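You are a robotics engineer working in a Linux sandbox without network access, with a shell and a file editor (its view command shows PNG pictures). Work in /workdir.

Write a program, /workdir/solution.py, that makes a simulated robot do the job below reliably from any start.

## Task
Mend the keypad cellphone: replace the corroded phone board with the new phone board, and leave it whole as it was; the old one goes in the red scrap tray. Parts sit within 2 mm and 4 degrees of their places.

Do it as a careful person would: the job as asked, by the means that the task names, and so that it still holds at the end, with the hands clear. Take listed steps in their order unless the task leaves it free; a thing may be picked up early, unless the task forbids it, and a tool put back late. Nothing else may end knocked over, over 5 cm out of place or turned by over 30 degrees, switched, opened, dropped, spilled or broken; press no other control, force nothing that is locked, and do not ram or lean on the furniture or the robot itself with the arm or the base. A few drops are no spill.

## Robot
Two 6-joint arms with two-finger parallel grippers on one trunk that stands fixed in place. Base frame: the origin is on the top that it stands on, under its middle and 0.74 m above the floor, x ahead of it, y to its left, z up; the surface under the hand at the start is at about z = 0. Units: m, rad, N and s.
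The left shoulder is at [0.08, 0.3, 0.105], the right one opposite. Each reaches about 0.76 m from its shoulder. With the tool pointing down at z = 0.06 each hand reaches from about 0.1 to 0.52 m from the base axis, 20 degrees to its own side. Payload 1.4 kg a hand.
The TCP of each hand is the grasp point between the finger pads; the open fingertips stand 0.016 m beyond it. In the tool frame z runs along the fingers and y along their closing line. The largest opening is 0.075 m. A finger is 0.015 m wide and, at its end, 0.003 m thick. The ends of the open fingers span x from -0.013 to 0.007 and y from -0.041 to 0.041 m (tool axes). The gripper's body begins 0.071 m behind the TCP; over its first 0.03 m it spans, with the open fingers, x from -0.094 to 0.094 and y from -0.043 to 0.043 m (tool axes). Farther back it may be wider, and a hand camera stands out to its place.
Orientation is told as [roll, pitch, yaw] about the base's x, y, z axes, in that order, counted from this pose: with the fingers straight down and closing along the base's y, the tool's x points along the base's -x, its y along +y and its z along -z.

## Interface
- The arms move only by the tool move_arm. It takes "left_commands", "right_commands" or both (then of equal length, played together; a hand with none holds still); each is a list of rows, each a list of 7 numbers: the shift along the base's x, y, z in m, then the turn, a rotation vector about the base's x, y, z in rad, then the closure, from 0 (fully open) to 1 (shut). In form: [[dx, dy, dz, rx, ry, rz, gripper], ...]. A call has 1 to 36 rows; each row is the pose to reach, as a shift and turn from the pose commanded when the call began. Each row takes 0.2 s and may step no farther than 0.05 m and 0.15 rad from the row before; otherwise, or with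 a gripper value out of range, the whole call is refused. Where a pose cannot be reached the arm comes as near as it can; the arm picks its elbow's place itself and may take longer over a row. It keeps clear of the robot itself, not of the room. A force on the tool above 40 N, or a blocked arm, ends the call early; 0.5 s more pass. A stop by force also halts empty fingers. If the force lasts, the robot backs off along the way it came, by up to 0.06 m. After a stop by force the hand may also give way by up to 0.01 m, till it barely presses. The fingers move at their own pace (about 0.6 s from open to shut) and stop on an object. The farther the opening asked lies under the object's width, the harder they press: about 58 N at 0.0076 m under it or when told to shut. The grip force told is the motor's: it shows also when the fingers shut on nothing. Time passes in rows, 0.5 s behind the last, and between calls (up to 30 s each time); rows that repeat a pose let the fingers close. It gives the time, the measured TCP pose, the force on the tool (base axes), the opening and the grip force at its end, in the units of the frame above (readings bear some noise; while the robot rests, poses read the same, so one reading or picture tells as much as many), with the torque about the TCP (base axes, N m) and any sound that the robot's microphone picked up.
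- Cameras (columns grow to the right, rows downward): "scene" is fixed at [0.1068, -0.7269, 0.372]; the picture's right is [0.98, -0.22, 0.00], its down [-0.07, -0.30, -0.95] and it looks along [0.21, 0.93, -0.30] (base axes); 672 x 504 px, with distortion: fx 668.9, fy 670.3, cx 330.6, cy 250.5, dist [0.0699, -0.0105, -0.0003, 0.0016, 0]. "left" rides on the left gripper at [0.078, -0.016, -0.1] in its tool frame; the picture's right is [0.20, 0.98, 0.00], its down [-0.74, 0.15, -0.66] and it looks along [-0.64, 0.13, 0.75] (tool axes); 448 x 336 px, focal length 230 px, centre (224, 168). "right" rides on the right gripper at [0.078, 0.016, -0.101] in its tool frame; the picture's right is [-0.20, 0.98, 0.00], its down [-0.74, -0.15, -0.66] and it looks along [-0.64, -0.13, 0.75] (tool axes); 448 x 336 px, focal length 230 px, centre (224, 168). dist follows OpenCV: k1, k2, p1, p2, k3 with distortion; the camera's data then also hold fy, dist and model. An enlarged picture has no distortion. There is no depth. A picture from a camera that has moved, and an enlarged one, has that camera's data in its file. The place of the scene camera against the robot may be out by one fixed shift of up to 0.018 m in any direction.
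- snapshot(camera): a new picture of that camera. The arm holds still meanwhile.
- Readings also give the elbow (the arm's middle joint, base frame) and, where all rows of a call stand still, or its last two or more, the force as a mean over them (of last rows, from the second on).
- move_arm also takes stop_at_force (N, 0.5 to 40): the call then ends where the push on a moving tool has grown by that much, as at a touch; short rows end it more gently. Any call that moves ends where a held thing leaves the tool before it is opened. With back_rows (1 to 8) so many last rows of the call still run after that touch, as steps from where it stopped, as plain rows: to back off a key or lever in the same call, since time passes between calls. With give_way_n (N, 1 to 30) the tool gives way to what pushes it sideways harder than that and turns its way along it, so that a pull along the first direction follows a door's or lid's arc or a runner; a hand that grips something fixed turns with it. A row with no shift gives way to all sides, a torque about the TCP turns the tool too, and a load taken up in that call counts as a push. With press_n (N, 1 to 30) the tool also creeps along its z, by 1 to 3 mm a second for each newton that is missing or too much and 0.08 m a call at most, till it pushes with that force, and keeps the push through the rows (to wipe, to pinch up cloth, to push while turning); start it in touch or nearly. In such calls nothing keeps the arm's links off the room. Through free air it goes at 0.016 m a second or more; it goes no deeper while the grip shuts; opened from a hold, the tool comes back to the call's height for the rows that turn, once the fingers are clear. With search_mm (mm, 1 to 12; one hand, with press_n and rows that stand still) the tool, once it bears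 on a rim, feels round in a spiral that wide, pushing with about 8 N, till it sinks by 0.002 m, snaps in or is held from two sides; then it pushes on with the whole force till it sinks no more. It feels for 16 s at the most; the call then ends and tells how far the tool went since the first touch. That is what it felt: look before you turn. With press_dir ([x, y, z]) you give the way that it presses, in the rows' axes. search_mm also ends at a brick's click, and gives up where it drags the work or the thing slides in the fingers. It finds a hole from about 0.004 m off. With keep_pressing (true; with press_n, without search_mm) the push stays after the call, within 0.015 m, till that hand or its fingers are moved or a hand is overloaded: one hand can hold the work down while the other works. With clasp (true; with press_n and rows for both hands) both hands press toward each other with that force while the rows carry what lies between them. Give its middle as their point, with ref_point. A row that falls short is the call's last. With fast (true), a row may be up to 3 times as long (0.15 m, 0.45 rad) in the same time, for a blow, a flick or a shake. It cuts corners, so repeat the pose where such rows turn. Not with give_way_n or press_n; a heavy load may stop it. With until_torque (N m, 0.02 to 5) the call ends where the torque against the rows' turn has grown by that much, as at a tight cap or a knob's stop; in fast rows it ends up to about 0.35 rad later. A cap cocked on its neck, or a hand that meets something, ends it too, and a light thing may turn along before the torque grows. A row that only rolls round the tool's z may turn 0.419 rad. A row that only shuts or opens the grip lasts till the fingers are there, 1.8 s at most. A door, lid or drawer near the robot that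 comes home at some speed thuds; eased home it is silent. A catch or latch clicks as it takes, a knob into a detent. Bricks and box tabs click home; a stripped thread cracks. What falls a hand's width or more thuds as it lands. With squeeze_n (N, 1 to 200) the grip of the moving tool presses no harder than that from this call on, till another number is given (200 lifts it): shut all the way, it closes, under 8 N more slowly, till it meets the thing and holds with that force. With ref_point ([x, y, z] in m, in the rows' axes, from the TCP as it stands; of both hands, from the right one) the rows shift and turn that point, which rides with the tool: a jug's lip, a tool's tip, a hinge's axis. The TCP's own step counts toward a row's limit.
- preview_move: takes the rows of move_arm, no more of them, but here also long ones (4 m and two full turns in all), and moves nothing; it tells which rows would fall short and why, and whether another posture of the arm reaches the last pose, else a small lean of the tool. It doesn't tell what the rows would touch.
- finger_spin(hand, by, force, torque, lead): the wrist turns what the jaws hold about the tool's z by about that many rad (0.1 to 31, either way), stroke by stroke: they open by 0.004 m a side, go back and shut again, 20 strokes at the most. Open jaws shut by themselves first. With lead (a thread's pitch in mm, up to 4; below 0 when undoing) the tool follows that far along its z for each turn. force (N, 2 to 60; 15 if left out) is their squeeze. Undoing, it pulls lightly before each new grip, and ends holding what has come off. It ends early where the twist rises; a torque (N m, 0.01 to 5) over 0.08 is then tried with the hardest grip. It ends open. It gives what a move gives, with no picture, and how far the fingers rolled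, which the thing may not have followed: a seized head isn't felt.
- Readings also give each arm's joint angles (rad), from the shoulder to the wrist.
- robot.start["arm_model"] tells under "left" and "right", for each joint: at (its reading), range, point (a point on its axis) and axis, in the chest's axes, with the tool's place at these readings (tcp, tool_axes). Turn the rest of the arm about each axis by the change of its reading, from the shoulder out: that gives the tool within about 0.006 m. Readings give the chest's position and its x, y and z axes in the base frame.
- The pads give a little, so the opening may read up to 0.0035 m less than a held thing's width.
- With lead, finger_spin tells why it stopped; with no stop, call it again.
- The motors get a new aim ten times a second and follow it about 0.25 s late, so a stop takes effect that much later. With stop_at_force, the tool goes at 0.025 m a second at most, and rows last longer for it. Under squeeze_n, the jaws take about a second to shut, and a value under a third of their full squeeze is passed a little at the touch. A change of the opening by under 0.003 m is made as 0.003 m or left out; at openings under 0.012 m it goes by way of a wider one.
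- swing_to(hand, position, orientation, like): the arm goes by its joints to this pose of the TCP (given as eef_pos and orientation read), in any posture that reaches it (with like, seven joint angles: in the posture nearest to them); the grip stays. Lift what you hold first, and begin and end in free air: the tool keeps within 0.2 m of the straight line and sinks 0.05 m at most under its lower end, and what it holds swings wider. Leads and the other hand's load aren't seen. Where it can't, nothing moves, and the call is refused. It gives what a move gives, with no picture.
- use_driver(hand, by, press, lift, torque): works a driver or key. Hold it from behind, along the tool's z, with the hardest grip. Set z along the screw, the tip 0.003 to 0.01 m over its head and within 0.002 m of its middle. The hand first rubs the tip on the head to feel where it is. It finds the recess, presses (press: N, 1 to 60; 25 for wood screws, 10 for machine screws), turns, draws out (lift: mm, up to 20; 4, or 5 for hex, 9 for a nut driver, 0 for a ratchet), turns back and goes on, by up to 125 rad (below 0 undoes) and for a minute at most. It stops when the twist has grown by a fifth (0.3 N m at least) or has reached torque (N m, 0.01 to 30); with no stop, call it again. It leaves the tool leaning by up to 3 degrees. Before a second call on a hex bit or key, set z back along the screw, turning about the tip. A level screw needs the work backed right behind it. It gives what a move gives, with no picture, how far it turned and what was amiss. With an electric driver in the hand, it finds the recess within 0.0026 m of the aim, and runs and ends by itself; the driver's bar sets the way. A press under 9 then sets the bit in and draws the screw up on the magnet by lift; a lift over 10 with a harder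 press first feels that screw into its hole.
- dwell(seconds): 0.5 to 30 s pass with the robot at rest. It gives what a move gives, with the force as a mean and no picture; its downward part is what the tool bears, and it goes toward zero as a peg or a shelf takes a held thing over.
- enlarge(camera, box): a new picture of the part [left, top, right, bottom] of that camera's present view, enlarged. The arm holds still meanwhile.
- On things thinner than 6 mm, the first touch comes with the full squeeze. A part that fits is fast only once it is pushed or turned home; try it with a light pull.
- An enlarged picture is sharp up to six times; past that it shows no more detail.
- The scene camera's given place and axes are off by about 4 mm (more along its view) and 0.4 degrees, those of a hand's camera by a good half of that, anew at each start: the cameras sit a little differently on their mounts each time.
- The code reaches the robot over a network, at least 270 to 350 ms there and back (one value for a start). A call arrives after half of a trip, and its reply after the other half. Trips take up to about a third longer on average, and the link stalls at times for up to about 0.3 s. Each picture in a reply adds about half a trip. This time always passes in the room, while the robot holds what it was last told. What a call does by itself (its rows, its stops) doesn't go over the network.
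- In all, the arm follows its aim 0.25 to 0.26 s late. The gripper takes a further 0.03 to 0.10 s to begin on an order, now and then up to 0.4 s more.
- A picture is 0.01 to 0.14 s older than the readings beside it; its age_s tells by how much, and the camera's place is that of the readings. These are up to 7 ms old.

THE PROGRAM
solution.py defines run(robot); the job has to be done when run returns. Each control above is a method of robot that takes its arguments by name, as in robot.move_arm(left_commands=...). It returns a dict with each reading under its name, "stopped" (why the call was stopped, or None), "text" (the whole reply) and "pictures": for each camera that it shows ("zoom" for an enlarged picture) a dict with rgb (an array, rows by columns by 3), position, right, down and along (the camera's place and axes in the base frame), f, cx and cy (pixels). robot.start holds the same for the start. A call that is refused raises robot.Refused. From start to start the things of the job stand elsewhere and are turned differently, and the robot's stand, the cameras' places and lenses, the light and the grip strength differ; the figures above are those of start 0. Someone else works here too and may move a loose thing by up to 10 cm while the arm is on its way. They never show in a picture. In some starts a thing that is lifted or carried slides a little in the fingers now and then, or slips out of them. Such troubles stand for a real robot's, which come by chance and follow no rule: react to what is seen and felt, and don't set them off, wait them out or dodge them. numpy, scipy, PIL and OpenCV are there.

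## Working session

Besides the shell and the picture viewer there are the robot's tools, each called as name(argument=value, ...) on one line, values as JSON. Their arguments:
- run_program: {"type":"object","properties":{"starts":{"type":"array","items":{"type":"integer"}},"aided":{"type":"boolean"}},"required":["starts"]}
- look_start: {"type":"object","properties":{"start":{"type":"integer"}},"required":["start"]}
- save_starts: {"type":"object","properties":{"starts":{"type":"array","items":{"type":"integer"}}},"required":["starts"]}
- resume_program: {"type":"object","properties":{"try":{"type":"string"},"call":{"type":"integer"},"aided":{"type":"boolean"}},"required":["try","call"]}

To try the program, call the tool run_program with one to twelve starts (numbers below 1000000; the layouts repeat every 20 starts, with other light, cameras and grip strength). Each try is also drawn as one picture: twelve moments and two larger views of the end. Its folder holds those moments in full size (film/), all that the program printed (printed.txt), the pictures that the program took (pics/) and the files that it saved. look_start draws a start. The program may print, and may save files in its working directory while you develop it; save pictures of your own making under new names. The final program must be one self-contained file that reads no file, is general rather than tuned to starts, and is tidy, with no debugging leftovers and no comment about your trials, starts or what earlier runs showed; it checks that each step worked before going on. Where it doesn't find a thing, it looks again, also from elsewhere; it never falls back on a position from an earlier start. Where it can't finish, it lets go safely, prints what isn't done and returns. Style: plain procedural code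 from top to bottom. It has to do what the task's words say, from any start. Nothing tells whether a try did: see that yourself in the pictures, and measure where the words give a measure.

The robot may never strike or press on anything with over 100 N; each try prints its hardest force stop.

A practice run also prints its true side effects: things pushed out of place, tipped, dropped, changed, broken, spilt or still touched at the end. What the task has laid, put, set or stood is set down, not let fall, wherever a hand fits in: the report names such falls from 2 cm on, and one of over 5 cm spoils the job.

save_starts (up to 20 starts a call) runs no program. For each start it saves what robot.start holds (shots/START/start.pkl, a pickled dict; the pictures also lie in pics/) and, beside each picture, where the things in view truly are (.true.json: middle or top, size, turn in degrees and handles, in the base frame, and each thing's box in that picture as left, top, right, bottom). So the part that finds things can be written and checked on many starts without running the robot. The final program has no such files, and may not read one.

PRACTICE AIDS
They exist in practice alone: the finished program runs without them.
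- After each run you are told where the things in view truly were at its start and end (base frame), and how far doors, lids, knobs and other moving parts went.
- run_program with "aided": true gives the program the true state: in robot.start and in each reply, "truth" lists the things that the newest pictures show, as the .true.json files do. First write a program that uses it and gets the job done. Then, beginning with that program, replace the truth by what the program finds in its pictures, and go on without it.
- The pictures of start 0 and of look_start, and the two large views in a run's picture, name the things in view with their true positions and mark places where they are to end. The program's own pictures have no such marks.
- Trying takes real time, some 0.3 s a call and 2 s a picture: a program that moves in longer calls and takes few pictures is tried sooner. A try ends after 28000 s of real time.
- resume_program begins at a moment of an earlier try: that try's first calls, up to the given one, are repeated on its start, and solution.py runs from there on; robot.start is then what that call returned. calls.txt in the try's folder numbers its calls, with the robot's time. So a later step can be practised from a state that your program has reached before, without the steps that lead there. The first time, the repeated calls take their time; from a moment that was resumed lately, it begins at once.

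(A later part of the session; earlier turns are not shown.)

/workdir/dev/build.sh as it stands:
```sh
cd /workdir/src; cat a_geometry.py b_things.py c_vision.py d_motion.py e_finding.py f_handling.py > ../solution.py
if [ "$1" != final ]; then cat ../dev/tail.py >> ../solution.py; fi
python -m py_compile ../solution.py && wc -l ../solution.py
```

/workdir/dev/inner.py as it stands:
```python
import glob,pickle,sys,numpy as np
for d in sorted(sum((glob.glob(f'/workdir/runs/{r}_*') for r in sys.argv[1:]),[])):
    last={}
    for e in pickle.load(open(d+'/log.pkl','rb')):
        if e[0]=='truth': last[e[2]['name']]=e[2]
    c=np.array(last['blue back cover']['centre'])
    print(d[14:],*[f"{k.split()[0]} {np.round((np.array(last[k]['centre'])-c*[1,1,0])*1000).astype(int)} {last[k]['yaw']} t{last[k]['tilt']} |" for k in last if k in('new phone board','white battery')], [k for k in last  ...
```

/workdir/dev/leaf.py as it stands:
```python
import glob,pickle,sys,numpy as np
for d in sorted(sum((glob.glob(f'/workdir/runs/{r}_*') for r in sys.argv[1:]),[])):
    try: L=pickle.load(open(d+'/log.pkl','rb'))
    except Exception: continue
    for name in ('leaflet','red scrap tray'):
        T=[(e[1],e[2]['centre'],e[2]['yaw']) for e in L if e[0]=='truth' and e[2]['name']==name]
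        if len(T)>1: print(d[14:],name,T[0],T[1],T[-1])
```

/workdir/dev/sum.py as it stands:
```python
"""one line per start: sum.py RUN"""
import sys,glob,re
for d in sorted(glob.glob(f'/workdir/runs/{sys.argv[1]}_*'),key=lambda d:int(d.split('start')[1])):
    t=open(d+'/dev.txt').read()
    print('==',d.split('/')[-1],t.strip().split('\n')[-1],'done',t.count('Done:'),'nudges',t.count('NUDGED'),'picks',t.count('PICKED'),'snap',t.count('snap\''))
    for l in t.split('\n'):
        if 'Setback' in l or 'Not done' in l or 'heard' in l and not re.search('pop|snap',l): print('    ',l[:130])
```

```bash
cd /workdir; python dev/sum.py 038 2>&1 | tail -30; python dev/inner.py 038 | tail -14; python dev/leaf.py 038 | tail; grep -h -A1 'in hand' runs/038*/dev.txt | grep 'spot scrap' | sort -k7 -n | head -20
```

```text
== 038_start84 [309 546s] cpu 58 real 538 done 7 nudges 1 picks 7 snap 1
== 038_start87 [296 512s] cpu 55 real 513 done 7 nudges 0 picks 7 snap 1
== 038_start90 [365 664s] cpu 63 real 626 done 7 nudges 1 picks 8 snap 1
== 038_start91 [324 571s] cpu 60 real 570 done 7 nudges 0 picks 7 snap 1
== 038_start92 [324 596s] cpu 60 real 579 done 7 nudges 1 picks 8 snap 1
     [95 201s] >>> Setback: the scrap tray stands elsewhere.
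== 038_start93 [282 500s] cpu 61 real 512 done 7 nudges 2 picks 6 snap 1
     [177 335s] >>> Setback: the battery is not where it was.
== 038_start94 [287 532s] cpu 53 real 516 done 7 nudges 0 picks 7 snap 1
== 038_start95 [350 649s] cpu 67 real 614 done 7 nudges 2 picks 7 snap 1
     [110 237s] >>> Setback: the corroded board is not where it was.
     [224 447s] >>> Setback: the left arm was stopped (stopped in row 6 (left hand): the held thing left the tool; the commanded pose i
== 038_start96 [254 439s] cpu 52 real 457 done 7 nudges 0 picks 6 snap 1
== 038_start97 [331 573s] cpu 57 real 563 done 7 nudges 0 picks 7 snap 1
     [91 184s] >>> Setback: the left arm was stopped (stopped in row 5 (left hand): the held thing left the tool; the commanded pose is
== 038_start98 [309 542s] cpu 57 real 539 done 7 nudges 0 picks 7 snap 1
     [146 292s] >>> Setback: the new board is not where it was.
== 038_start99 [321 561s] cpu 57 real 548 done 7 nudges 1 picks 7 snap 1
038_start84 new [ 0  1 25] -90.0 t0 | white [  0 -13  28] -90.0 t0 | []
038_start87 new [ 0 -1 25] -90.0 t0 | white [  0 -15  28] -90.0 t0 | ['silver battery']
038_start90 new [ 0  0 25] -90.0 t0 | white [  0 -14  28] -90.0 t0 | []
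038_start91 new [ 0  0 25] -90.0 t0 | white [  0 -14  28] -90.0 t0 | []
038_start92 new [ 0 -1 25] -90.0 t0 | white [  0 -15  28] -90.0 t0 | []
038_start93 new [ 0  1 25] -90.0 t0 | white [  0 -13  28] -90.0 t0 | []
038_start94 new [ 0  0 25] -90.0 t0 | white [  0 -14  28] -90.0 t0 | []
038_start95 new [ 0 -1 25] -90.0 t0 | white [  0 -15  28] -90.0 t0 | []
038_start96 new [ 0  0 25] -90.0 t0 | white [  0 -15  28] -90.0 t0 | []
038_start97 new [ 0  1 25] -90.0 t0 | white [  0 -14  28] -90.0 t0 | []
038_start98 new [ 0 -1 25] -90.0 t0 | white [  0 -15  28] -90.0 t0 | []
038_start99 new [ 0  0 25] -90.0 t0 | white [ -1 -13  28] -90.0 t0 | ['silver battery']
[130 269s]     spot scrap tray share 0.95 score 136 at [434.7 -99.7  -3. ] 69 tilt 0.021
[99 196s]     spot scrap tray share 0.95 score 124 at [ 361.4 -116.7    3.3] -71 tilt 0.005
[99 201s]     spot scrap tray share 0.96 score 113 at [ 298.8 -107.3    0.8] 123 tilt 0.008
[97 197s]     spot scrap tray share 0.97 score 113 at [316.8 -79.9   0.1] -96 tilt 0.012
[128 254s]     spot scrap tray share 0.98 score 155 at [ 376.5 -119.4   -4.9] -99 tilt 0.028
[99 197s]     spot scrap tray share 0.98 score 113 at [ 315.  -135.6    1.9] 55 tilt 0.007
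[122 252s]     spot scrap tray share 0.99 score 154 at [ 295.2 -188.6   -6.3] -111 tilt 0.034
[135 289s]     spot scrap tray share 0.99 score 129 at [ 363.5 -205.1   -5.4] -129 tilt 0.023
[138 282s]     spot scrap tray share 0.99 score 146 at [ 444.2 -310.7   -0.8] -97 tilt 0.025
[131 260s]     spot scrap tray share 1.00 score 145 at [ 282.4 -185.3  -13.1] 117 tilt 0.025
[131 272s]     spot scrap tray share 1.00 score 122 at [ 253.9 -156.2  -10. ] -71 tilt 0.038
[153 291s]     spot scrap tray share 1.00 score 162 at [ 405.5 -120.9   -5.7] -109 tilt 0.023
```

```bash
cd /workdir; sh dev/build.sh final; grep -n 'open(\|pickle\|truth\|DEV' solution.py; awk 'length>120' solution.py; md5sum solution.py; cp solution.py dev/final_1.py; tail -25 solution.py
```

```text
1270 ../solution.py
41bc0e8cb190338c8230d291c1ad68da  solution.py
            step(job, thing)
            return True
        except (Setback, job['robot'].Refused) as why:
            print(f'Setback: {why}.')
    return False


def run(robot):
    job = make_things()
    job.update(robot=robot, arms=[make_arm(robot, name) for name in ('left', 'right')], views=[], hand=None,
               front=np.inf, parts=[job[name] for name in ('old', 'new', 'battery', 'cover')])
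    for arm in job['arms']:
        restart(arm)
    steps = [('find the things', survey, 'phone'),
             ('take the cover off', lay_aside, 'cover'),
             ('take the battery out', lay_aside, 'battery'),
             ('put the corroded board in the scrap tray', scrap, 'old'),
             ('put the new board in', fit_in, 'new'),
             ('put the battery in', fit_in, 'battery'),
             ('snap the cover on', close_phone, 'cover')]
    while steps and attempt(job, steps[0][1], job[steps[0][2]]):
        print('Done:', steps.pop(0)[0])
    attempt(job, withdraw, None)
    if steps:
        print('Not done:', '; '.join(step[0] for step in steps))
```

run_program(starts=[100,101,102,103,104,105,106,107,108,109])

```text
start 100: the program ran to its end; ended at 522 s after 294 calls; force stops 0; side effects: none; picture: runs/039_start100/film.png
truly, at the start (base frame, m): new phone board middle [0.285, 0.206, 0.007], turned 59.0 degrees; blue back cover middle [0.375, 0.03, 0.028], turned -90.0 degrees; scrap top [0.264, -0.092, 0.004], turned -95.0 degrees; red scrap tray middle [0.264, -0.092, 0.013], turned -95.0 degrees; leaflet middle [0.612, 0.045, 0.133], turned -87.0 degrees
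truly, at the end (base frame, m): blue back cover middle [0.375, 0.03, 0.028], turned -90.0 degrees; corroded phone board middle [0.26, -0.101, 0.011], turned -96.0 degrees
Done: find the things
Done: take the cover off
Done: take the battery out
Done: put the corroded board in the scrap tray
Done: put the new board in
Done: put the battery in
Done: snap the cover on

start 101: the program ran to its end; ended at 469 s after 254 calls; force stops 0; side effects: none; picture: runs/039_start101/film.png
truly, at the start (base frame, m): new phone board middle [0.245, 0.451, 0.007], turned 40.0 degrees; blue back cover middle [0.375, 0.23, 0.028], turned -90.0 degrees; scrap top [0.324, 0.042, 0.004], turned -101.0 degrees; leaflet middle [0.607, 0.268, 0.133], turned -93.0 degrees; red scrap tray middle [0.324, 0.042, 0.013], turned -101.0 degrees
truly, at the end (base frame, m): blue back cover middle [0.375, 0.23, 0.028], turned -90.0 degrees; corroded phone board middle [0.32, 0.044, 0.011], turned -102.0 degrees; scrap top [0.324, 0.042, 0.004], turned -101.0 degrees; silver battery middle [0.32, -0.88, 0.005], turned -90.0 degrees
Done: find the things
Done: take the cover off
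Done: take the battery out
Done: put the corroded board in the scrap tray
Done: put the new board in
Done: put the battery in
Done: snap the cover on

start 102: the program ran to its end; ended at 611 s after 339 calls; force stops 0; side effects: none; picture: runs/039_start102/film.png
truly, at the start (base frame, m): new phone board middle [0.318, 0.179, 0.007], turned -8.0 degrees; blue back cover middle [0.375, -0.02, 0.028], turned -90.0 degrees; scrap top [0.388, -0.221, 0.004], turned -99.0 degrees; red scrap tray middle [0.388, -0.221, 0.013], turned -99.0 degrees; leaflet middle [0.608, -0.164, 0.133], turned -93.0 degrees
truly, at the end (base frame, m): blue back cover middle [0.375, -0.02, 0.028], turned -90.0 degrees; corroded phone board middle [0.387, -0.222, 0.011], turned -99.0 degrees; scrap top [0.388, -0.221, 0.004], turned -99.0 degrees; red scrap tray middle [0.388, -0.221, 0.013], turned -99.0 degrees
Done: find the things
Done: take the cover off
Done: take the battery out
Done: put the corroded board in the scrap tray
Done: put the new board in
Done: put the battery in
Done: snap the cover on

start 103: the program ran to its end; ended at 531 s after 294 calls; force stops 0; side effects: none; picture: runs/039_start103/film.png
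truly, at the start (base frame, m): new phone board middle [0.352, 0.289, 0.007], turned -114.0 degrees; blue back cover middle [0.375, 0.08, 0.028], turned -90.0 degrees; red scrap tray middle [0.254, -0.14, 0.013], turned -95.0 degrees; leaflet middle [0.585, 0.026, 0.133], turned -87.0 degrees
truly, at the end (base frame, m): blue back cover middle [0.375, 0.08, 0.028], turned -90.0 degrees; corroded phone board middle [0.253, -0.14, 0.011], turned -95.0 degrees; scrap top [0.254, -0.14, 0.004], turned -95.0 degrees; red scrap tray middle [0.254, -0.14, 0.013], turned -95.0 degrees
Done: find the things
Done: take the cover off
Done: take the battery out
Done: put the corroded board in the scrap tray
Done: put the new board in
Done: put the battery in
Done: snap the cover on

start 104: the program ran to its end; ended at 580 s after 331 calls; force stops 0; side effects: none; picture: runs/039_start104/film.png
truly, at the start (base frame, m): new phone board middle [0.458, 0.208, 0.007], turned -72.0 degrees; blue back cover middle [0.375, 0.08, 0.028], turned -90.0 degrees; scrap top [0.281, -0.175, 0.004], turned -65.0 degrees; red scrap tray middle [0.281, -0.175, 0.013], turned -65.0 degrees; leaflet middle [0.624, 0.06, 0.133], turned -90.0 degrees
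truly, at the end (base frame, m): blue back cover middle [0.375, 0.08, 0.028], turned -90.0 degrees; corroded phone board middle [0.274, -0.175, 0.011], turned -65.0 degrees; scrap top [0.281, -0.175, 0.004], turned -65.0 degrees; red scrap tray middle [0.281, -0.175, 0.013], turned -65.0 degrees
Done: find the things
Done: take the cover off
Done: take the battery out
Done: put the corroded board in the scrap tray
Done: put the new board in
Done: put the battery in
Done: snap the cover on

start 105: the program ran to its end; ended at 613 s after 349 calls; force stops 0; side effects: none; picture: runs/039_start105/film.png
truly, at the start (base frame, m): new phone board middle [0.219, 0.069, 0.007], turned -112.0 degrees; blue back cover middle [0.375, 0.08, 0.028], turned -90.0 degrees; scrap top [0.344, -0.132, 0.004], turned -67.0 degrees; red scrap tray middle [0.344, -0.132, 0.013], turned -67.0 degrees; leaflet middle [0.58, 0.052, 0.133], turned -86.0 degrees
truly, at the end (base frame, m): blue back cover middle [0.375, 0.08, 0.028], turned -90.0 degrees; corroded phone board middle [0.342, -0.142, 0.011], turned -68.0 degrees; scrap top [0.344, -0.132, 0.004], turned -67.0 degrees
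Done: find the things
Done: take the cover off
Done: take the battery out
Done: put the corroded board in the scrap tray
Setback: the left arm was stopped (stopped in row 6 (left hand): the held thing left the tool; the commanded pose is now the measured one).
Done: put the new board in
Setback: the battery is not where it was.
Setback: the battery lay out of reach.
Done: put the battery in
Done: snap the cover on

start 106: the program ran to its end; ended at 659 s after 388 calls; force stops 0; side effects: none; picture: runs/039_start106/film.png
truly, at the start (base frame, m): new phone board middle [0.338, 0.173, 0.007], turned -110.0 degrees; blue back cover middle [0.375, -0.02, 0.028], turned -90.0 degrees; red scrap tray middle [0.315, -0.221, 0.013], turned -93.0 degrees; leaflet middle [0.589, -0.021, 0.133], turned -81.0 degrees
truly, at the end (base frame, m): blue back cover middle [0.375, -0.02, 0.028], turned -90.0 degrees; corroded phone board middle [0.312, -0.223, 0.011], turned -93.0 degrees; scrap top [0.315, -0.221, 0.004], turned -93.0 degrees; red scrap tray middle [0.315, -0.221, 0.013], turned -93.0 degrees
Done: find the things
Done: take the cover off
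Done: take the battery out
Done: put the corroded board in the scrap tray
Done: put the new board in
Setback: the left arm was stopped (stopped in row 1 (left hand): the held thing left the tool; the commanded pose is now the measured one).
Done: put the battery in
Done: snap the cover on

start 107: the program ran to its end; ended at 589 s after 332 calls; force stops 0; side effects: none; picture: runs/039_start107/film.png
truly, at the start (base frame, m): new phone board middle [0.164, 0.22, 0.007], turned 3.0 degrees; blue back cover middle [0.325, 0.18, 0.028], turned -90.0 degrees; scrap top [0.363, -0.11, 0.004], turned -70.0 degrees; red scrap tray middle [0.363, -0.11, 0.013], turned -70.0 degrees; leaflet middle [0.572, 0.105, 0.133], turned -90.0 degrees
truly, at the end (base frame, m): blue back cover middle [0.325, 0.18, 0.028], turned -90.0 degrees; corroded phone board middle [0.364, -0.107, 0.011], turned -70.0 degrees; scrap top [0.363, -0.11, 0.004], turned -70.0 degrees
Done: find the things
Done: take the cover off
Done: take the battery out
Done: put the corroded board in the scrap tray
Setback: the left arm was stopped (stopped in row 1 (left hand): the held thing left the tool; the commanded pose is now the measured one).
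Done: put the new board in
Done: put the battery in
Done: snap the cover on

start 108: the program ran to its end; ended at 502 s after 278 calls; force stops 0; side effects: none; picture: runs/039_start108/film.png
truly, at the start (base frame, m): new phone board middle [0.385, 0.203, 0.007], turned -13.0 degrees; blue back cover middle [0.325, 0.08, 0.028], turned -90.0 degrees; scrap top [0.334, -0.162, 0.004], turned -115.0 degrees; red scrap tray middle [0.334, -0.162, 0.013], turned -115.0 degrees; leaflet middle [0.562, 0.086, 0.133], turned -90.0 degrees
truly, at the end (base frame, m): blue back cover middle [0.325, 0.08, 0.028], turned -90.0 degrees; corroded phone board middle [0.335, -0.164, 0.011], turned -115.0 degrees; scrap top [0.334, -0.162, 0.004], turned -115.0 degrees; red scrap tray middle [0.334, -0.162, 0.013], turned -115.0 degrees
Done: find the things
Done: take the cover off
Done: take the battery out
Done: put the corroded board in the scrap tray
Done: put the new board in
Done: put the battery in
Done: snap the cover on

start 109: the program ran to its end; ended at 440 s after 248 calls; force stops 0; side effects: none; picture: runs/039_start109/film.png
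truly, at the start (base frame, m): new phone board middle [0.151, 0.175, 0.007], turned -121.0 degrees; blue back cover middle [0.275, 0.08, 0.028], turned -90.0 degrees; red scrap tray middle [0.252, -0.135, 0.013], turned -110.0 degrees; leaflet middle [0.471, -0.026, 0.133], turned -88.0 degrees
truly, at the end (base frame, m): blue back cover middle [0.275, 0.08, 0.028], turned -90.0 degrees; corroded phone board middle [0.249, -0.145, 0.011], turned -110.0 degrees; scrap top [0.252, -0.135, 0.004], turned -110.0 degrees; red scrap tray middle [0.252, -0.135, 0.013], turned -110.0 degrees
Done: find the things
Done: take the cover off
Done: take the battery out
Done: put the corroded board in the scrap tray
Done: put the new board in
Done: put the battery in
Done: snap the cover on
```

```bash
cd /workdir; md5sum solution.py dev/final_1.py; ls runs/039_start105 runs/039_start105/film; ls runs/039_start105/pics | grep png | tr '\n' ' '; tail -60 runs/039_start105/calls.txt | cut -c1-150
```

```text
41bc0e8cb190338c8230d291c1ad68da  solution.py
41bc0e8cb190338c8230d291c1ad68da  dev/final_1.py
runs/039_start105:
calls.txt
film
film.png
pics
printed.txt
solution.py

runs/039_start105/film:
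00_0s.png
01_23s.png
02_54s.png
03_88s.png
04_112s.png
05_143s.png
06_179s.png
07_230s.png
08_289s.png
09_401s.png
10_496s.png
11_613s.png
000_left.png 000_right.png 000_scene.png 008_left.png 010_left.png 014_left.png 016_left.png 019_left.png 021_left.png 028_right.png 031_right.png 034_right.png 036_right.png 046_left.png 051_zoom.png 055_zoom.png 065_zoom.png 073_left.png 075_left.png 078_zoom.png 082_zoom.png 093_zoom.png 101_left.png 103_left.png 108_zoom.png 111_zoom.png 122_zoom.png 130_left.png 138_right.png 142_zoom.png 144_zoom.png 154_zoom.png 156_zoom.png 163_right.png 164_right.png 172_left.png 175_zoom.png 177_zoom.png 197_left.png 202_zoom.png 204_zoom.png 215_zoom.png 221_zoom.png 233_zoom.png 245_zoom.png 255_zoom.png 260_left.png 262_zoom.png 267_left.png 272_left.png 289_left.png 292_left.png 297_zoom.png 300_zoom.png 307_zoom.png 310_zoom.png 322_zoom.png 325_zoom.png 332_zoom.png 338_left.png 340_zoom.png 347_zoom.png 354_zoom.png 358_zoom.png 364_zoom.png 367_zoom.png 369_zoom.png 377_zoom.png 381_left.png 290 521.8 s move_arm
291 522.2 s preview_move
292 525.6 s move_arm
293 526.0 s snapshot
294 529.5 s move_arm
295 529.8 s enlarge
296 532.4 s move_arm
297 533.8 s move_arm
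298 535.2 s move_arm
299 536.7 s move_arm
300 538.1 s move_arm
301 539.5 s move_arm
302 539.9 s enlarge
303 542.7 s move_arm
304 543.8 s move_arm
305 544.9 s move_arm
306 545.9 s move_arm
307 548.0 s move_arm
308 551.2 s move_arm
309 551.5 s enlarge
310 554.0 s move_arm
311 555.5 s move_arm
312 555.9 s enlarge
313 557.7 s move_arm
314 559.1 s move_arm
315 560.5 s move_arm
316 562.0 s move_arm
317 563.4 s move_arm
318 563.7 s enlarge
319 565.7 s move_arm
320 567.1 s move_arm
321 567.4 s enlarge
322 569.4 s move_arm
323 569.7 s enlarge
324 571.6 s move_arm
325 573.0 s move_arm
326 574.5 s move_arm
327 576.0 s move_arm
328 577.4 s move_arm
329 578.9 s move_arm
330 580.7 s move_arm
331 581.0 s enlarge
332 583.7 s move_arm
333 585.3 s move_arm
334 585.7 s snapshot
335 589.7 s move_arm
336 591.1 s move_arm
337 592.3 s move_arm
338 593.6 s move_arm
339 594.8 s move_arm
340 596.0 s move_arm
341 597.4 s move_arm
342 598.6 s move_arm
343 599.8 s move_arm
344 601.9 s move_arm
345 603.6 s move_arm
346 604.7 s swing_to
347 605.7 s swing_to
348 609.9 s move_arm
349 613.3 s move_arm
```

View /workdir/runs/039_start105/film.png

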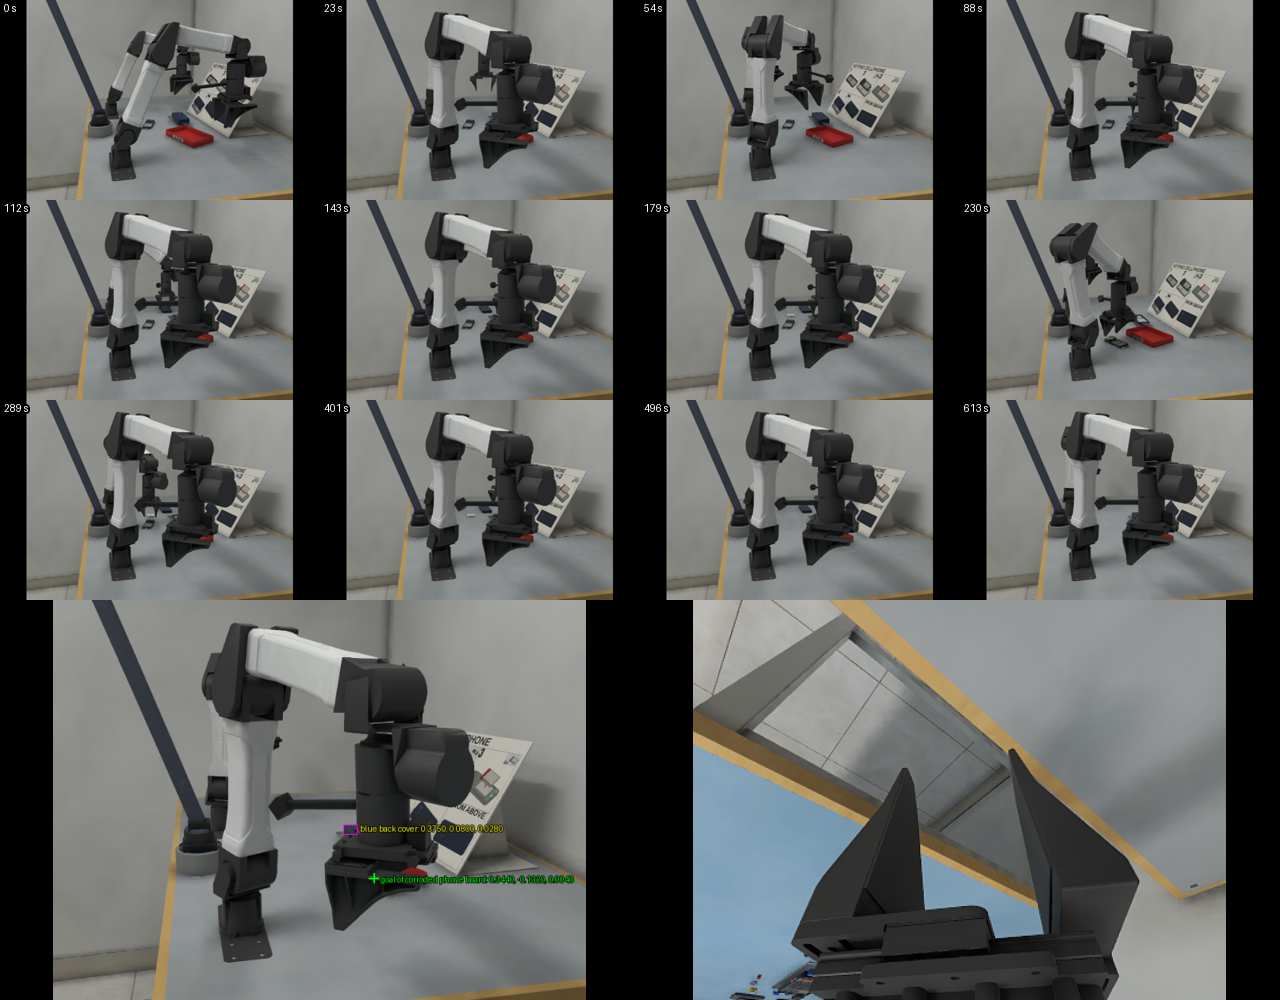

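```bash
cd /workdir; cat > dev/check.py <<'E'
import sys,glob,cv2,numpy as np
run=sys.argv[1]
ds=sorted(glob.glob(f'/workdir/runs/{run}_start*'))
def tile(f,txt,W=400,H=300):
    im=cv2.resize(cv2.imread(f),(W,H),interpolation=cv2.INTER_AREA); im=(255*(im/255.)**(1/1.3)).astype(np.uint8)
    cv2.putText(im,txt,(4,16),0,0.55,(0,255,255),2); return im
rows=[]
for d in ds:
    P=sorted(glob.glob(d+'/pics/*.png')); n=d.split('start')[-1]
    whole=[i for i,f in enumerate(P) if not f.endswith('zoom.png')]
    k=[i for i in whole[:-1] if P[i-1].endswith('zoom.png')][-1]
    F=sorted(glob.glob(d+'/film/*.png'))
    rows.append(np.hstack([tile(P[k-1],n+' inside '+P[k-1][-12:-9]),tile(P[-1],n+' cover'),tile(F[0],n+' first'),tile(F[-1],n+' last')]))
for j in range(0,len(rows),5): cv2.imwrite(f'/tmp/check_{j//5}.png',np.vstack(rows[j:j+5]))
E
python dev/check.py 039; ls /tmp/check_*
```

```text
/tmp/check_0.png
/tmp/check_1.png
```

View /tmp/check_0.png

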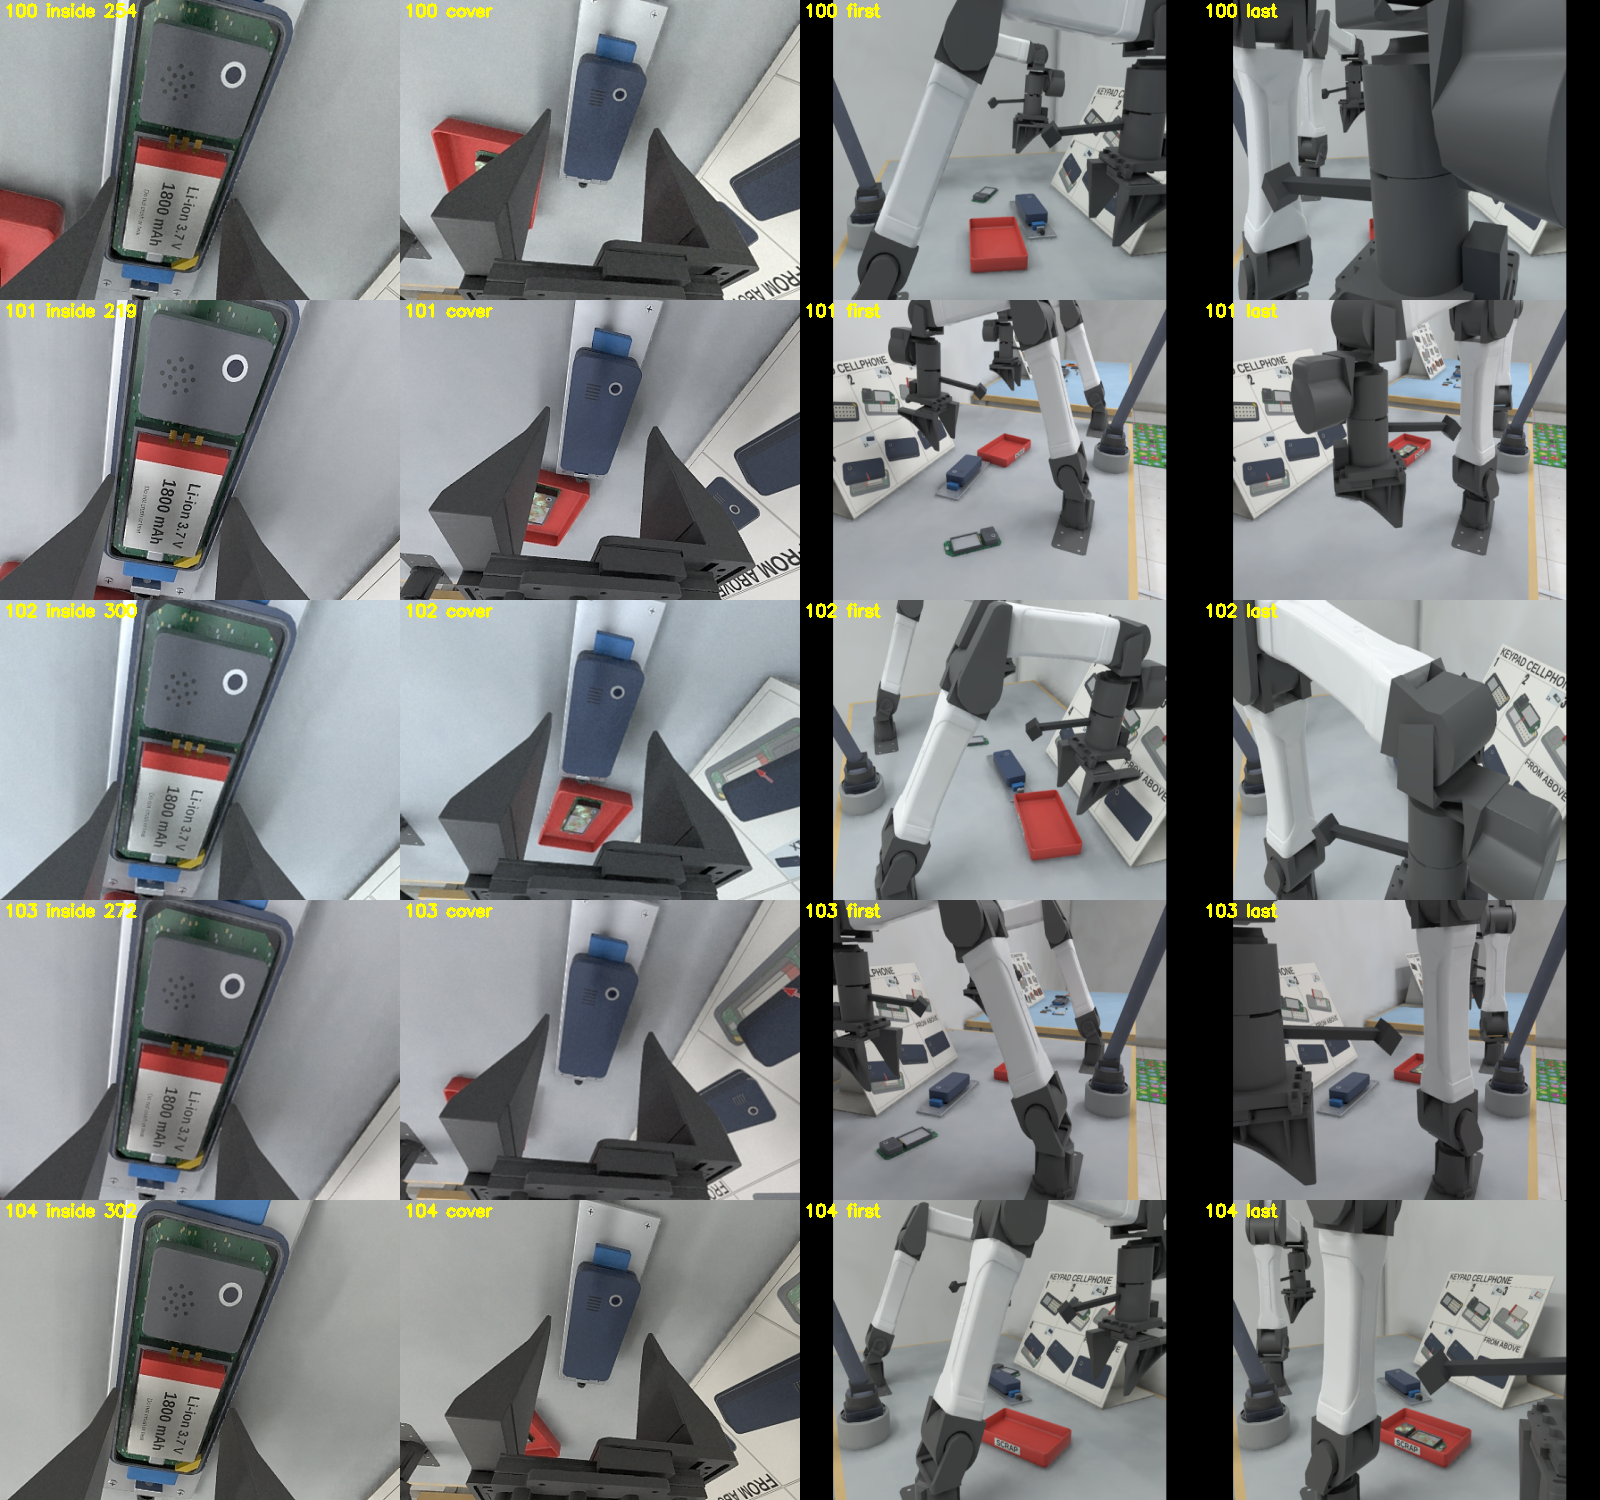

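View /tmp/check_1.png

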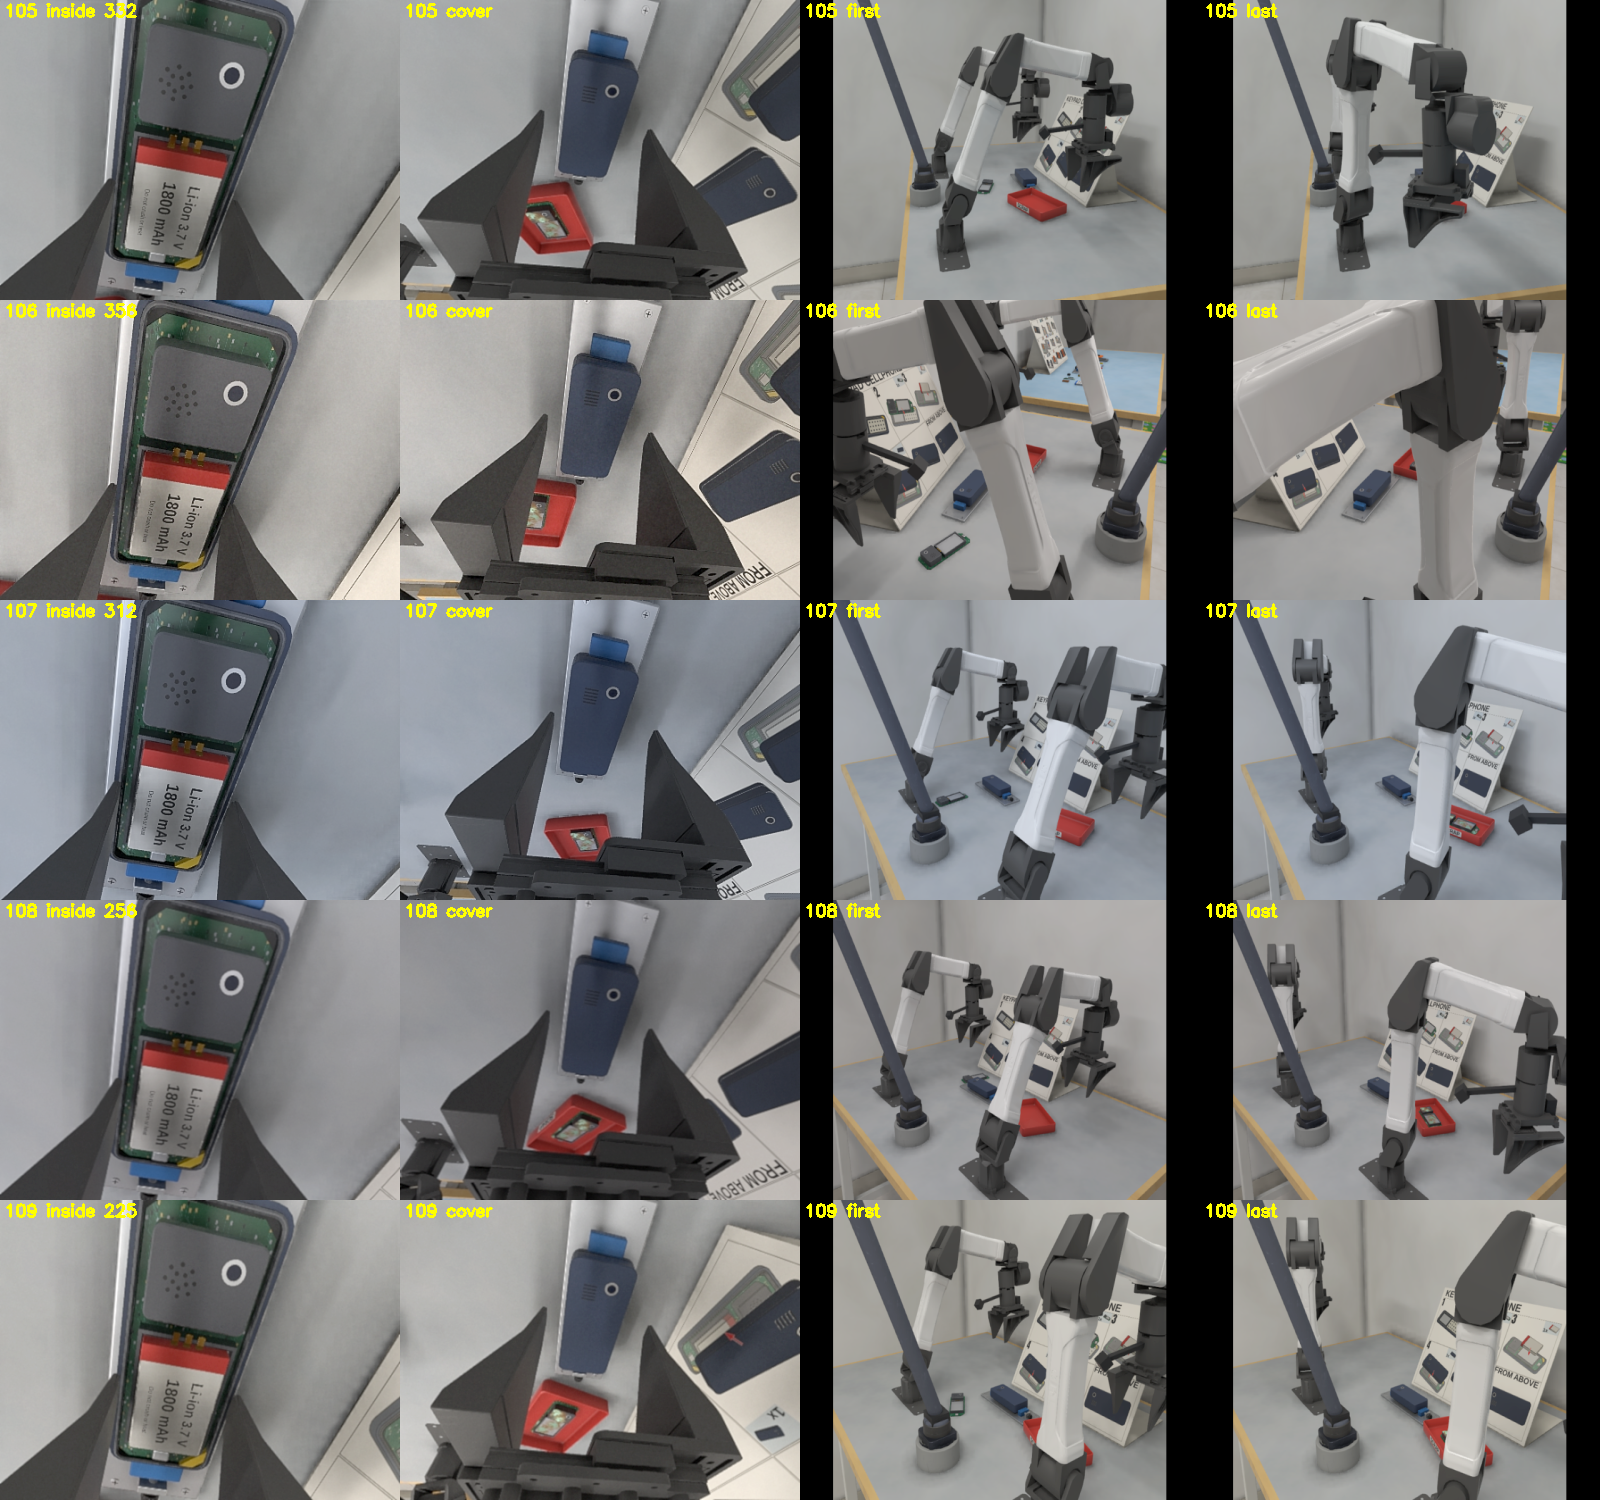

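run_program(starts=[110,111,112,113,114,115,116,117,118,119])

```text
start 110: the program ran to its end; ended at 809 s after 470 calls; force stops 0; side effects: none; picture: runs/040_start110/film.png
truly, at the start (base frame, m): new phone board middle [0.192, 0.173, 0.007], turned 102.0 degrees; blue back cover middle [0.375, -0.02, 0.028], turned -90.0 degrees; scrap top [0.444, -0.309, 0.004], turned -97.0 degrees; red scrap tray middle [0.444, -0.309, 0.013], turned -97.0 degrees; leaflet middle [0.56, 0.076, 0.133], turned -102.0 degrees
truly, at the end (base frame, m): blue back cover middle [0.375, -0.02, 0.028], turned -90.0 degrees; corroded phone board middle [0.445, -0.31, 0.011], turned -96.0 degrees; scrap top [0.444, -0.309, 0.004], turned -97.0 degrees; red scrap tray middle [0.444, -0.309, 0.013], turned -97.0 degrees
Done: find the things
Done: take the cover off
Done: take the battery out
Done: put the corroded board in the scrap tray
Done: put the new board in
Setback: the left arm was stopped (stopped in row 7 (left hand): the held thing left the tool; the commanded pose is now the measured one).
Setback: the battery lies elsewhere.
Done: put the battery in
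Done: snap the cover on

start 111: the program ran to its end; ended at 493 s after 272 calls; force stops 0; side effects: none; picture: runs/040_start111/film.png
truly, at the start (base frame, m): new phone board middle [0.242, 0.236, 0.007], turned 6.0 degrees; blue back cover middle [0.375, 0.08, 0.028], turned -90.0 degrees; red scrap tray middle [0.292, -0.183, 0.013], turned -113.0 degrees; leaflet middle [0.592, 0.136, 0.133], turned -94.0 degrees
truly, at the end (base frame, m): blue back cover middle [0.375, 0.08, 0.028], turned -90.0 degrees; corroded phone board middle [0.29, -0.183, 0.011], turned -113.0 degrees; red scrap tray middle [0.292, -0.183, 0.013], turned -113.0 degrees
Done: find the things
Done: take the cover off
Done: take the battery out
Done: put the corroded board in the scrap tray
Done: put the new board in
Done: put the battery in
Done: snap the cover on

start 112: the program ran to its end; ended at 551 s after 304 calls; force stops 0; side effects: none; picture: runs/040_start112/film.png
truly, at the start (base frame, m): new phone board middle [0.177, 0.367, 0.007], turned -109.0 degrees; blue back cover middle [0.275, 0.13, 0.028], turned -90.0 degrees; red scrap tray middle [0.258, -0.156, 0.013], turned -68.0 degrees; leaflet middle [0.513, 0.053, 0.133], turned -89.0 degrees
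truly, at the end (base frame, m): blue back cover middle [0.275, 0.13, 0.028], turned -90.0 degrees; corroded phone board middle [0.26, -0.156, 0.011], turned -67.0 degrees; scrap top [0.258, -0.156, 0.004], turned -68.0 degrees; red scrap tray middle [0.258, -0.156, 0.013], turned -68.0 degrees
Done: find the things
Done: take the cover off
Done: take the battery out
Setback: the scrap tray stands elsewhere.
Done: put the corroded board in the scrap tray
Done: put the new board in
Done: put the battery in
Done: snap the cover on

start 113: the program ran to its end; ended at 451 s after 246 calls; force stops 0; side effects: none; picture: runs/040_start113/film.png
truly, at the start (base frame, m): new phone board middle [0.238, 0.209, 0.007], turned 74.0 degrees; blue back cover middle [0.325, 0.13, 0.028], turned -90.0 degrees; scrap top [0.317, -0.068, 0.004], turned -101.0 degrees; leaflet middle [0.522, 0.084, 0.133], turned -89.0 degrees; red scrap tray middle [0.317, -0.068, 0.013], turned -101.0 degrees
truly, at the end (base frame, m): blue back cover middle [0.325, 0.13, 0.028], turned -90.0 degrees; corroded phone board middle [0.311, -0.067, 0.011], turned -103.0 degrees; scrap top [0.317, -0.068, 0.004], turned -101.0 degrees
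Done: find the things
Done: take the cover off
Done: take the battery out
Done: put the corroded board in the scrap tray
Done: put the new board in
Done: put the battery in
Done: snap the cover on

start 114: the program ran to its end; ended at 567 s after 316 calls; force stops 0; side effects: none; picture: runs/040_start114/film.png
truly, at the start (base frame, m): new phone board middle [0.227, 0.139, 0.007], turned 25.0 degrees; blue back cover middle [0.375, 0.18, 0.028], turned -90.0 degrees; scrap top [0.435, -0.097, 0.004], turned -111.0 degrees; leaflet middle [0.596, 0.24, 0.133], turned -93.0 degrees; red scrap tray middle [0.435, -0.097, 0.013], turned -111.0 degrees
truly, at the end (base frame, m): blue back cover middle [0.375, 0.18, 0.028], turned -90.0 degrees; corroded phone board middle [0.429, -0.097, 0.011], turned -110.0 degrees; scrap top [0.435, -0.097, 0.004], turned -111.0 degrees
Done: find the things
Done: take the cover off
Done: take the battery out
Done: put the corroded board in the scrap tray
Done: put the new board in
Done: put the battery in
Done: snap the cover on

start 115: the program ran to its end; ended at 540 s after 288 calls; force stops 0; side effects: none; picture: runs/040_start115/film.png
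truly, at the start (base frame, m): new phone board middle [0.502, 0.358, 0.007], turned 25.0 degrees; blue back cover middle [0.375, 0.08, 0.028], turned -90.0 degrees; scrap top [0.362, -0.196, 0.004], turned -126.0 degrees; red scrap tray middle [0.362, -0.196, 0.013], turned -126.0 degrees; leaflet middle [0.582, -0.051, 0.133], turned -91.0 degrees
truly, at the end (base frame, m): blue back cover middle [0.375, 0.08, 0.028], turned -90.0 degrees; corroded phone board middle [0.364, -0.197, 0.011], turned -126.0 degrees; scrap top [0.362, -0.196, 0.004], turned -126.0 degrees; red scrap tray middle [0.362, -0.196, 0.013], turned -126.0 degrees
Done: find the things
Done: take the cover off
Done: take the battery out
Done: put the corroded board in the scrap tray
Done: put the new board in
Done: put the battery in
Done: snap the cover on

start 116: the program ran to its end; ended at 462 s after 271 calls; force stops 0; side effects: none; picture: runs/040_start116/film.png
truly, at the start (base frame, m): new phone board middle [0.374, 0.34, 0.007], turned -58.0 degrees; blue back cover middle [0.375, 0.13, 0.028], turned -90.0 degrees; scrap top [0.328, -0.111, 0.004], turned -124.0 degrees; leaflet middle [0.582, 0.183, 0.133], turned -97.0 degrees; red scrap tray middle [0.328, -0.111, 0.013], turned -124.0 degrees
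truly, at the end (base frame, m): blue back cover middle [0.375, 0.13, 0.028], turned -90.0 degrees; corroded phone board middle [0.326, -0.111, 0.011], turned -124.0 degrees; scrap top [0.328, -0.111, 0.004], turned -124.0 degrees
Done: find the things
Done: take the cover off
Done: take the battery out
Done: put the corroded board in the scrap tray
Done: put the new board in
Done: put the battery in
Done: snap the cover on

start 117: the program ran to its end; ended at 531 s after 305 calls; force stops 0; side effects: none; picture: runs/040_start117/film.png
truly, at the start (base frame, m): new phone board middle [0.278, 0.13, 0.007], turned -101.0 degrees; blue back cover middle [0.375, 0.13, 0.028], turned -90.0 degrees; scrap top [0.406, -0.123, 0.004], turned -110.0 degrees; leaflet middle [0.553, 0.216, 0.133], turned -98.0 degrees; red scrap tray middle [0.406, -0.123, 0.013], turned -110.0 degrees
truly, at the end (base frame, m): blue back cover middle [0.375, 0.13, 0.028], turned -90.0 degrees; corroded phone board middle [0.404, -0.122, 0.011], turned -109.0 degrees; scrap top [0.406, -0.123, 0.004], turned -110.0 degrees
Done: find the things
Done: take the cover off
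Done: take the battery out
Done: put the corroded board in the scrap tray
Done: put the new board in
Done: put the battery in
Done: snap the cover on

start 118: the program ran to its end; ended at 571 s after 313 calls; force stops 0; side effects: none; picture: runs/040_start118/film.png
truly, at the start (base frame, m): new phone board middle [0.304, 0.243, 0.007], turned 60.0 degrees; blue back cover middle [0.375, 0.08, 0.028], turned -90.0 degrees; scrap top [0.375, -0.116, 0.004], turned -96.0 degrees; red scrap tray middle [0.375, -0.116, 0.013], turned -96.0 degrees; leaflet middle [0.581, 0.064, 0.133], turned -87.0 degrees
truly, at the end (base frame, m): blue back cover middle [0.375, 0.08, 0.028], turned -90.0 degrees; corroded phone board middle [0.377, -0.115, 0.011], turned -96.0 degrees; scrap top [0.375, -0.116, 0.004], turned -96.0 degrees
Done: find the things
Done: take the cover off
Done: take the battery out
Done: put the corroded board in the scrap tray
Done: put the new board in
Done: put the battery in
Done: snap the cover on

start 119: the program ran to its end; ended at 520 s after 286 calls; force stops 0; side effects: none; picture: runs/040_start119/film.png
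truly, at the start (base frame, m): new phone board middle [0.28, 0.469, 0.007], turned -173.0 degrees; blue back cover middle [0.375, 0.18, 0.028], turned -90.0 degrees; scrap top [0.302, -0.098, 0.004], turned -57.0 degrees; leaflet middle [0.576, 0.218, 0.133], turned -85.0 degrees; red scrap tray middle [0.302, -0.098, 0.013], turned -57.0 degrees
truly, at the end (base frame, m): blue back cover middle [0.375, 0.18, 0.028], turned -90.0 degrees; corroded phone board middle [0.301, -0.098, 0.011], turned -56.0 degrees; scrap top [0.302, -0.098, 0.004], turned -57.0 degrees
Done: find the things
Done: take the cover off
Done: take the battery out
Done: put the corroded board in the scrap tray
Done: put the new board in
Done: put the battery in
Setback: the cover lies elsewhere.
Done: snap the cover on
```

```bash
cd /workdir; python dev/check.py 040; md5sum solution.py dev/final_1.py runs/040_start119/solution.py; grep -c 'held thing left' runs/039_start*/printed.txt runs/040_start*/printed.txt | grep -v ':0'
```

```text
41bc0e8cb190338c8230d291c1ad68da  solution.py
41bc0e8cb190338c8230d291c1ad68da  dev/final_1.py
41bc0e8cb190338c8230d291c1ad68da  runs/040_start119/solution.py
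runs/039_start105/printed.txt:1
runs/039_start106/printed.txt:1
runs/039_start107/printed.txt:1
runs/040_start110/printed.txt:1
```

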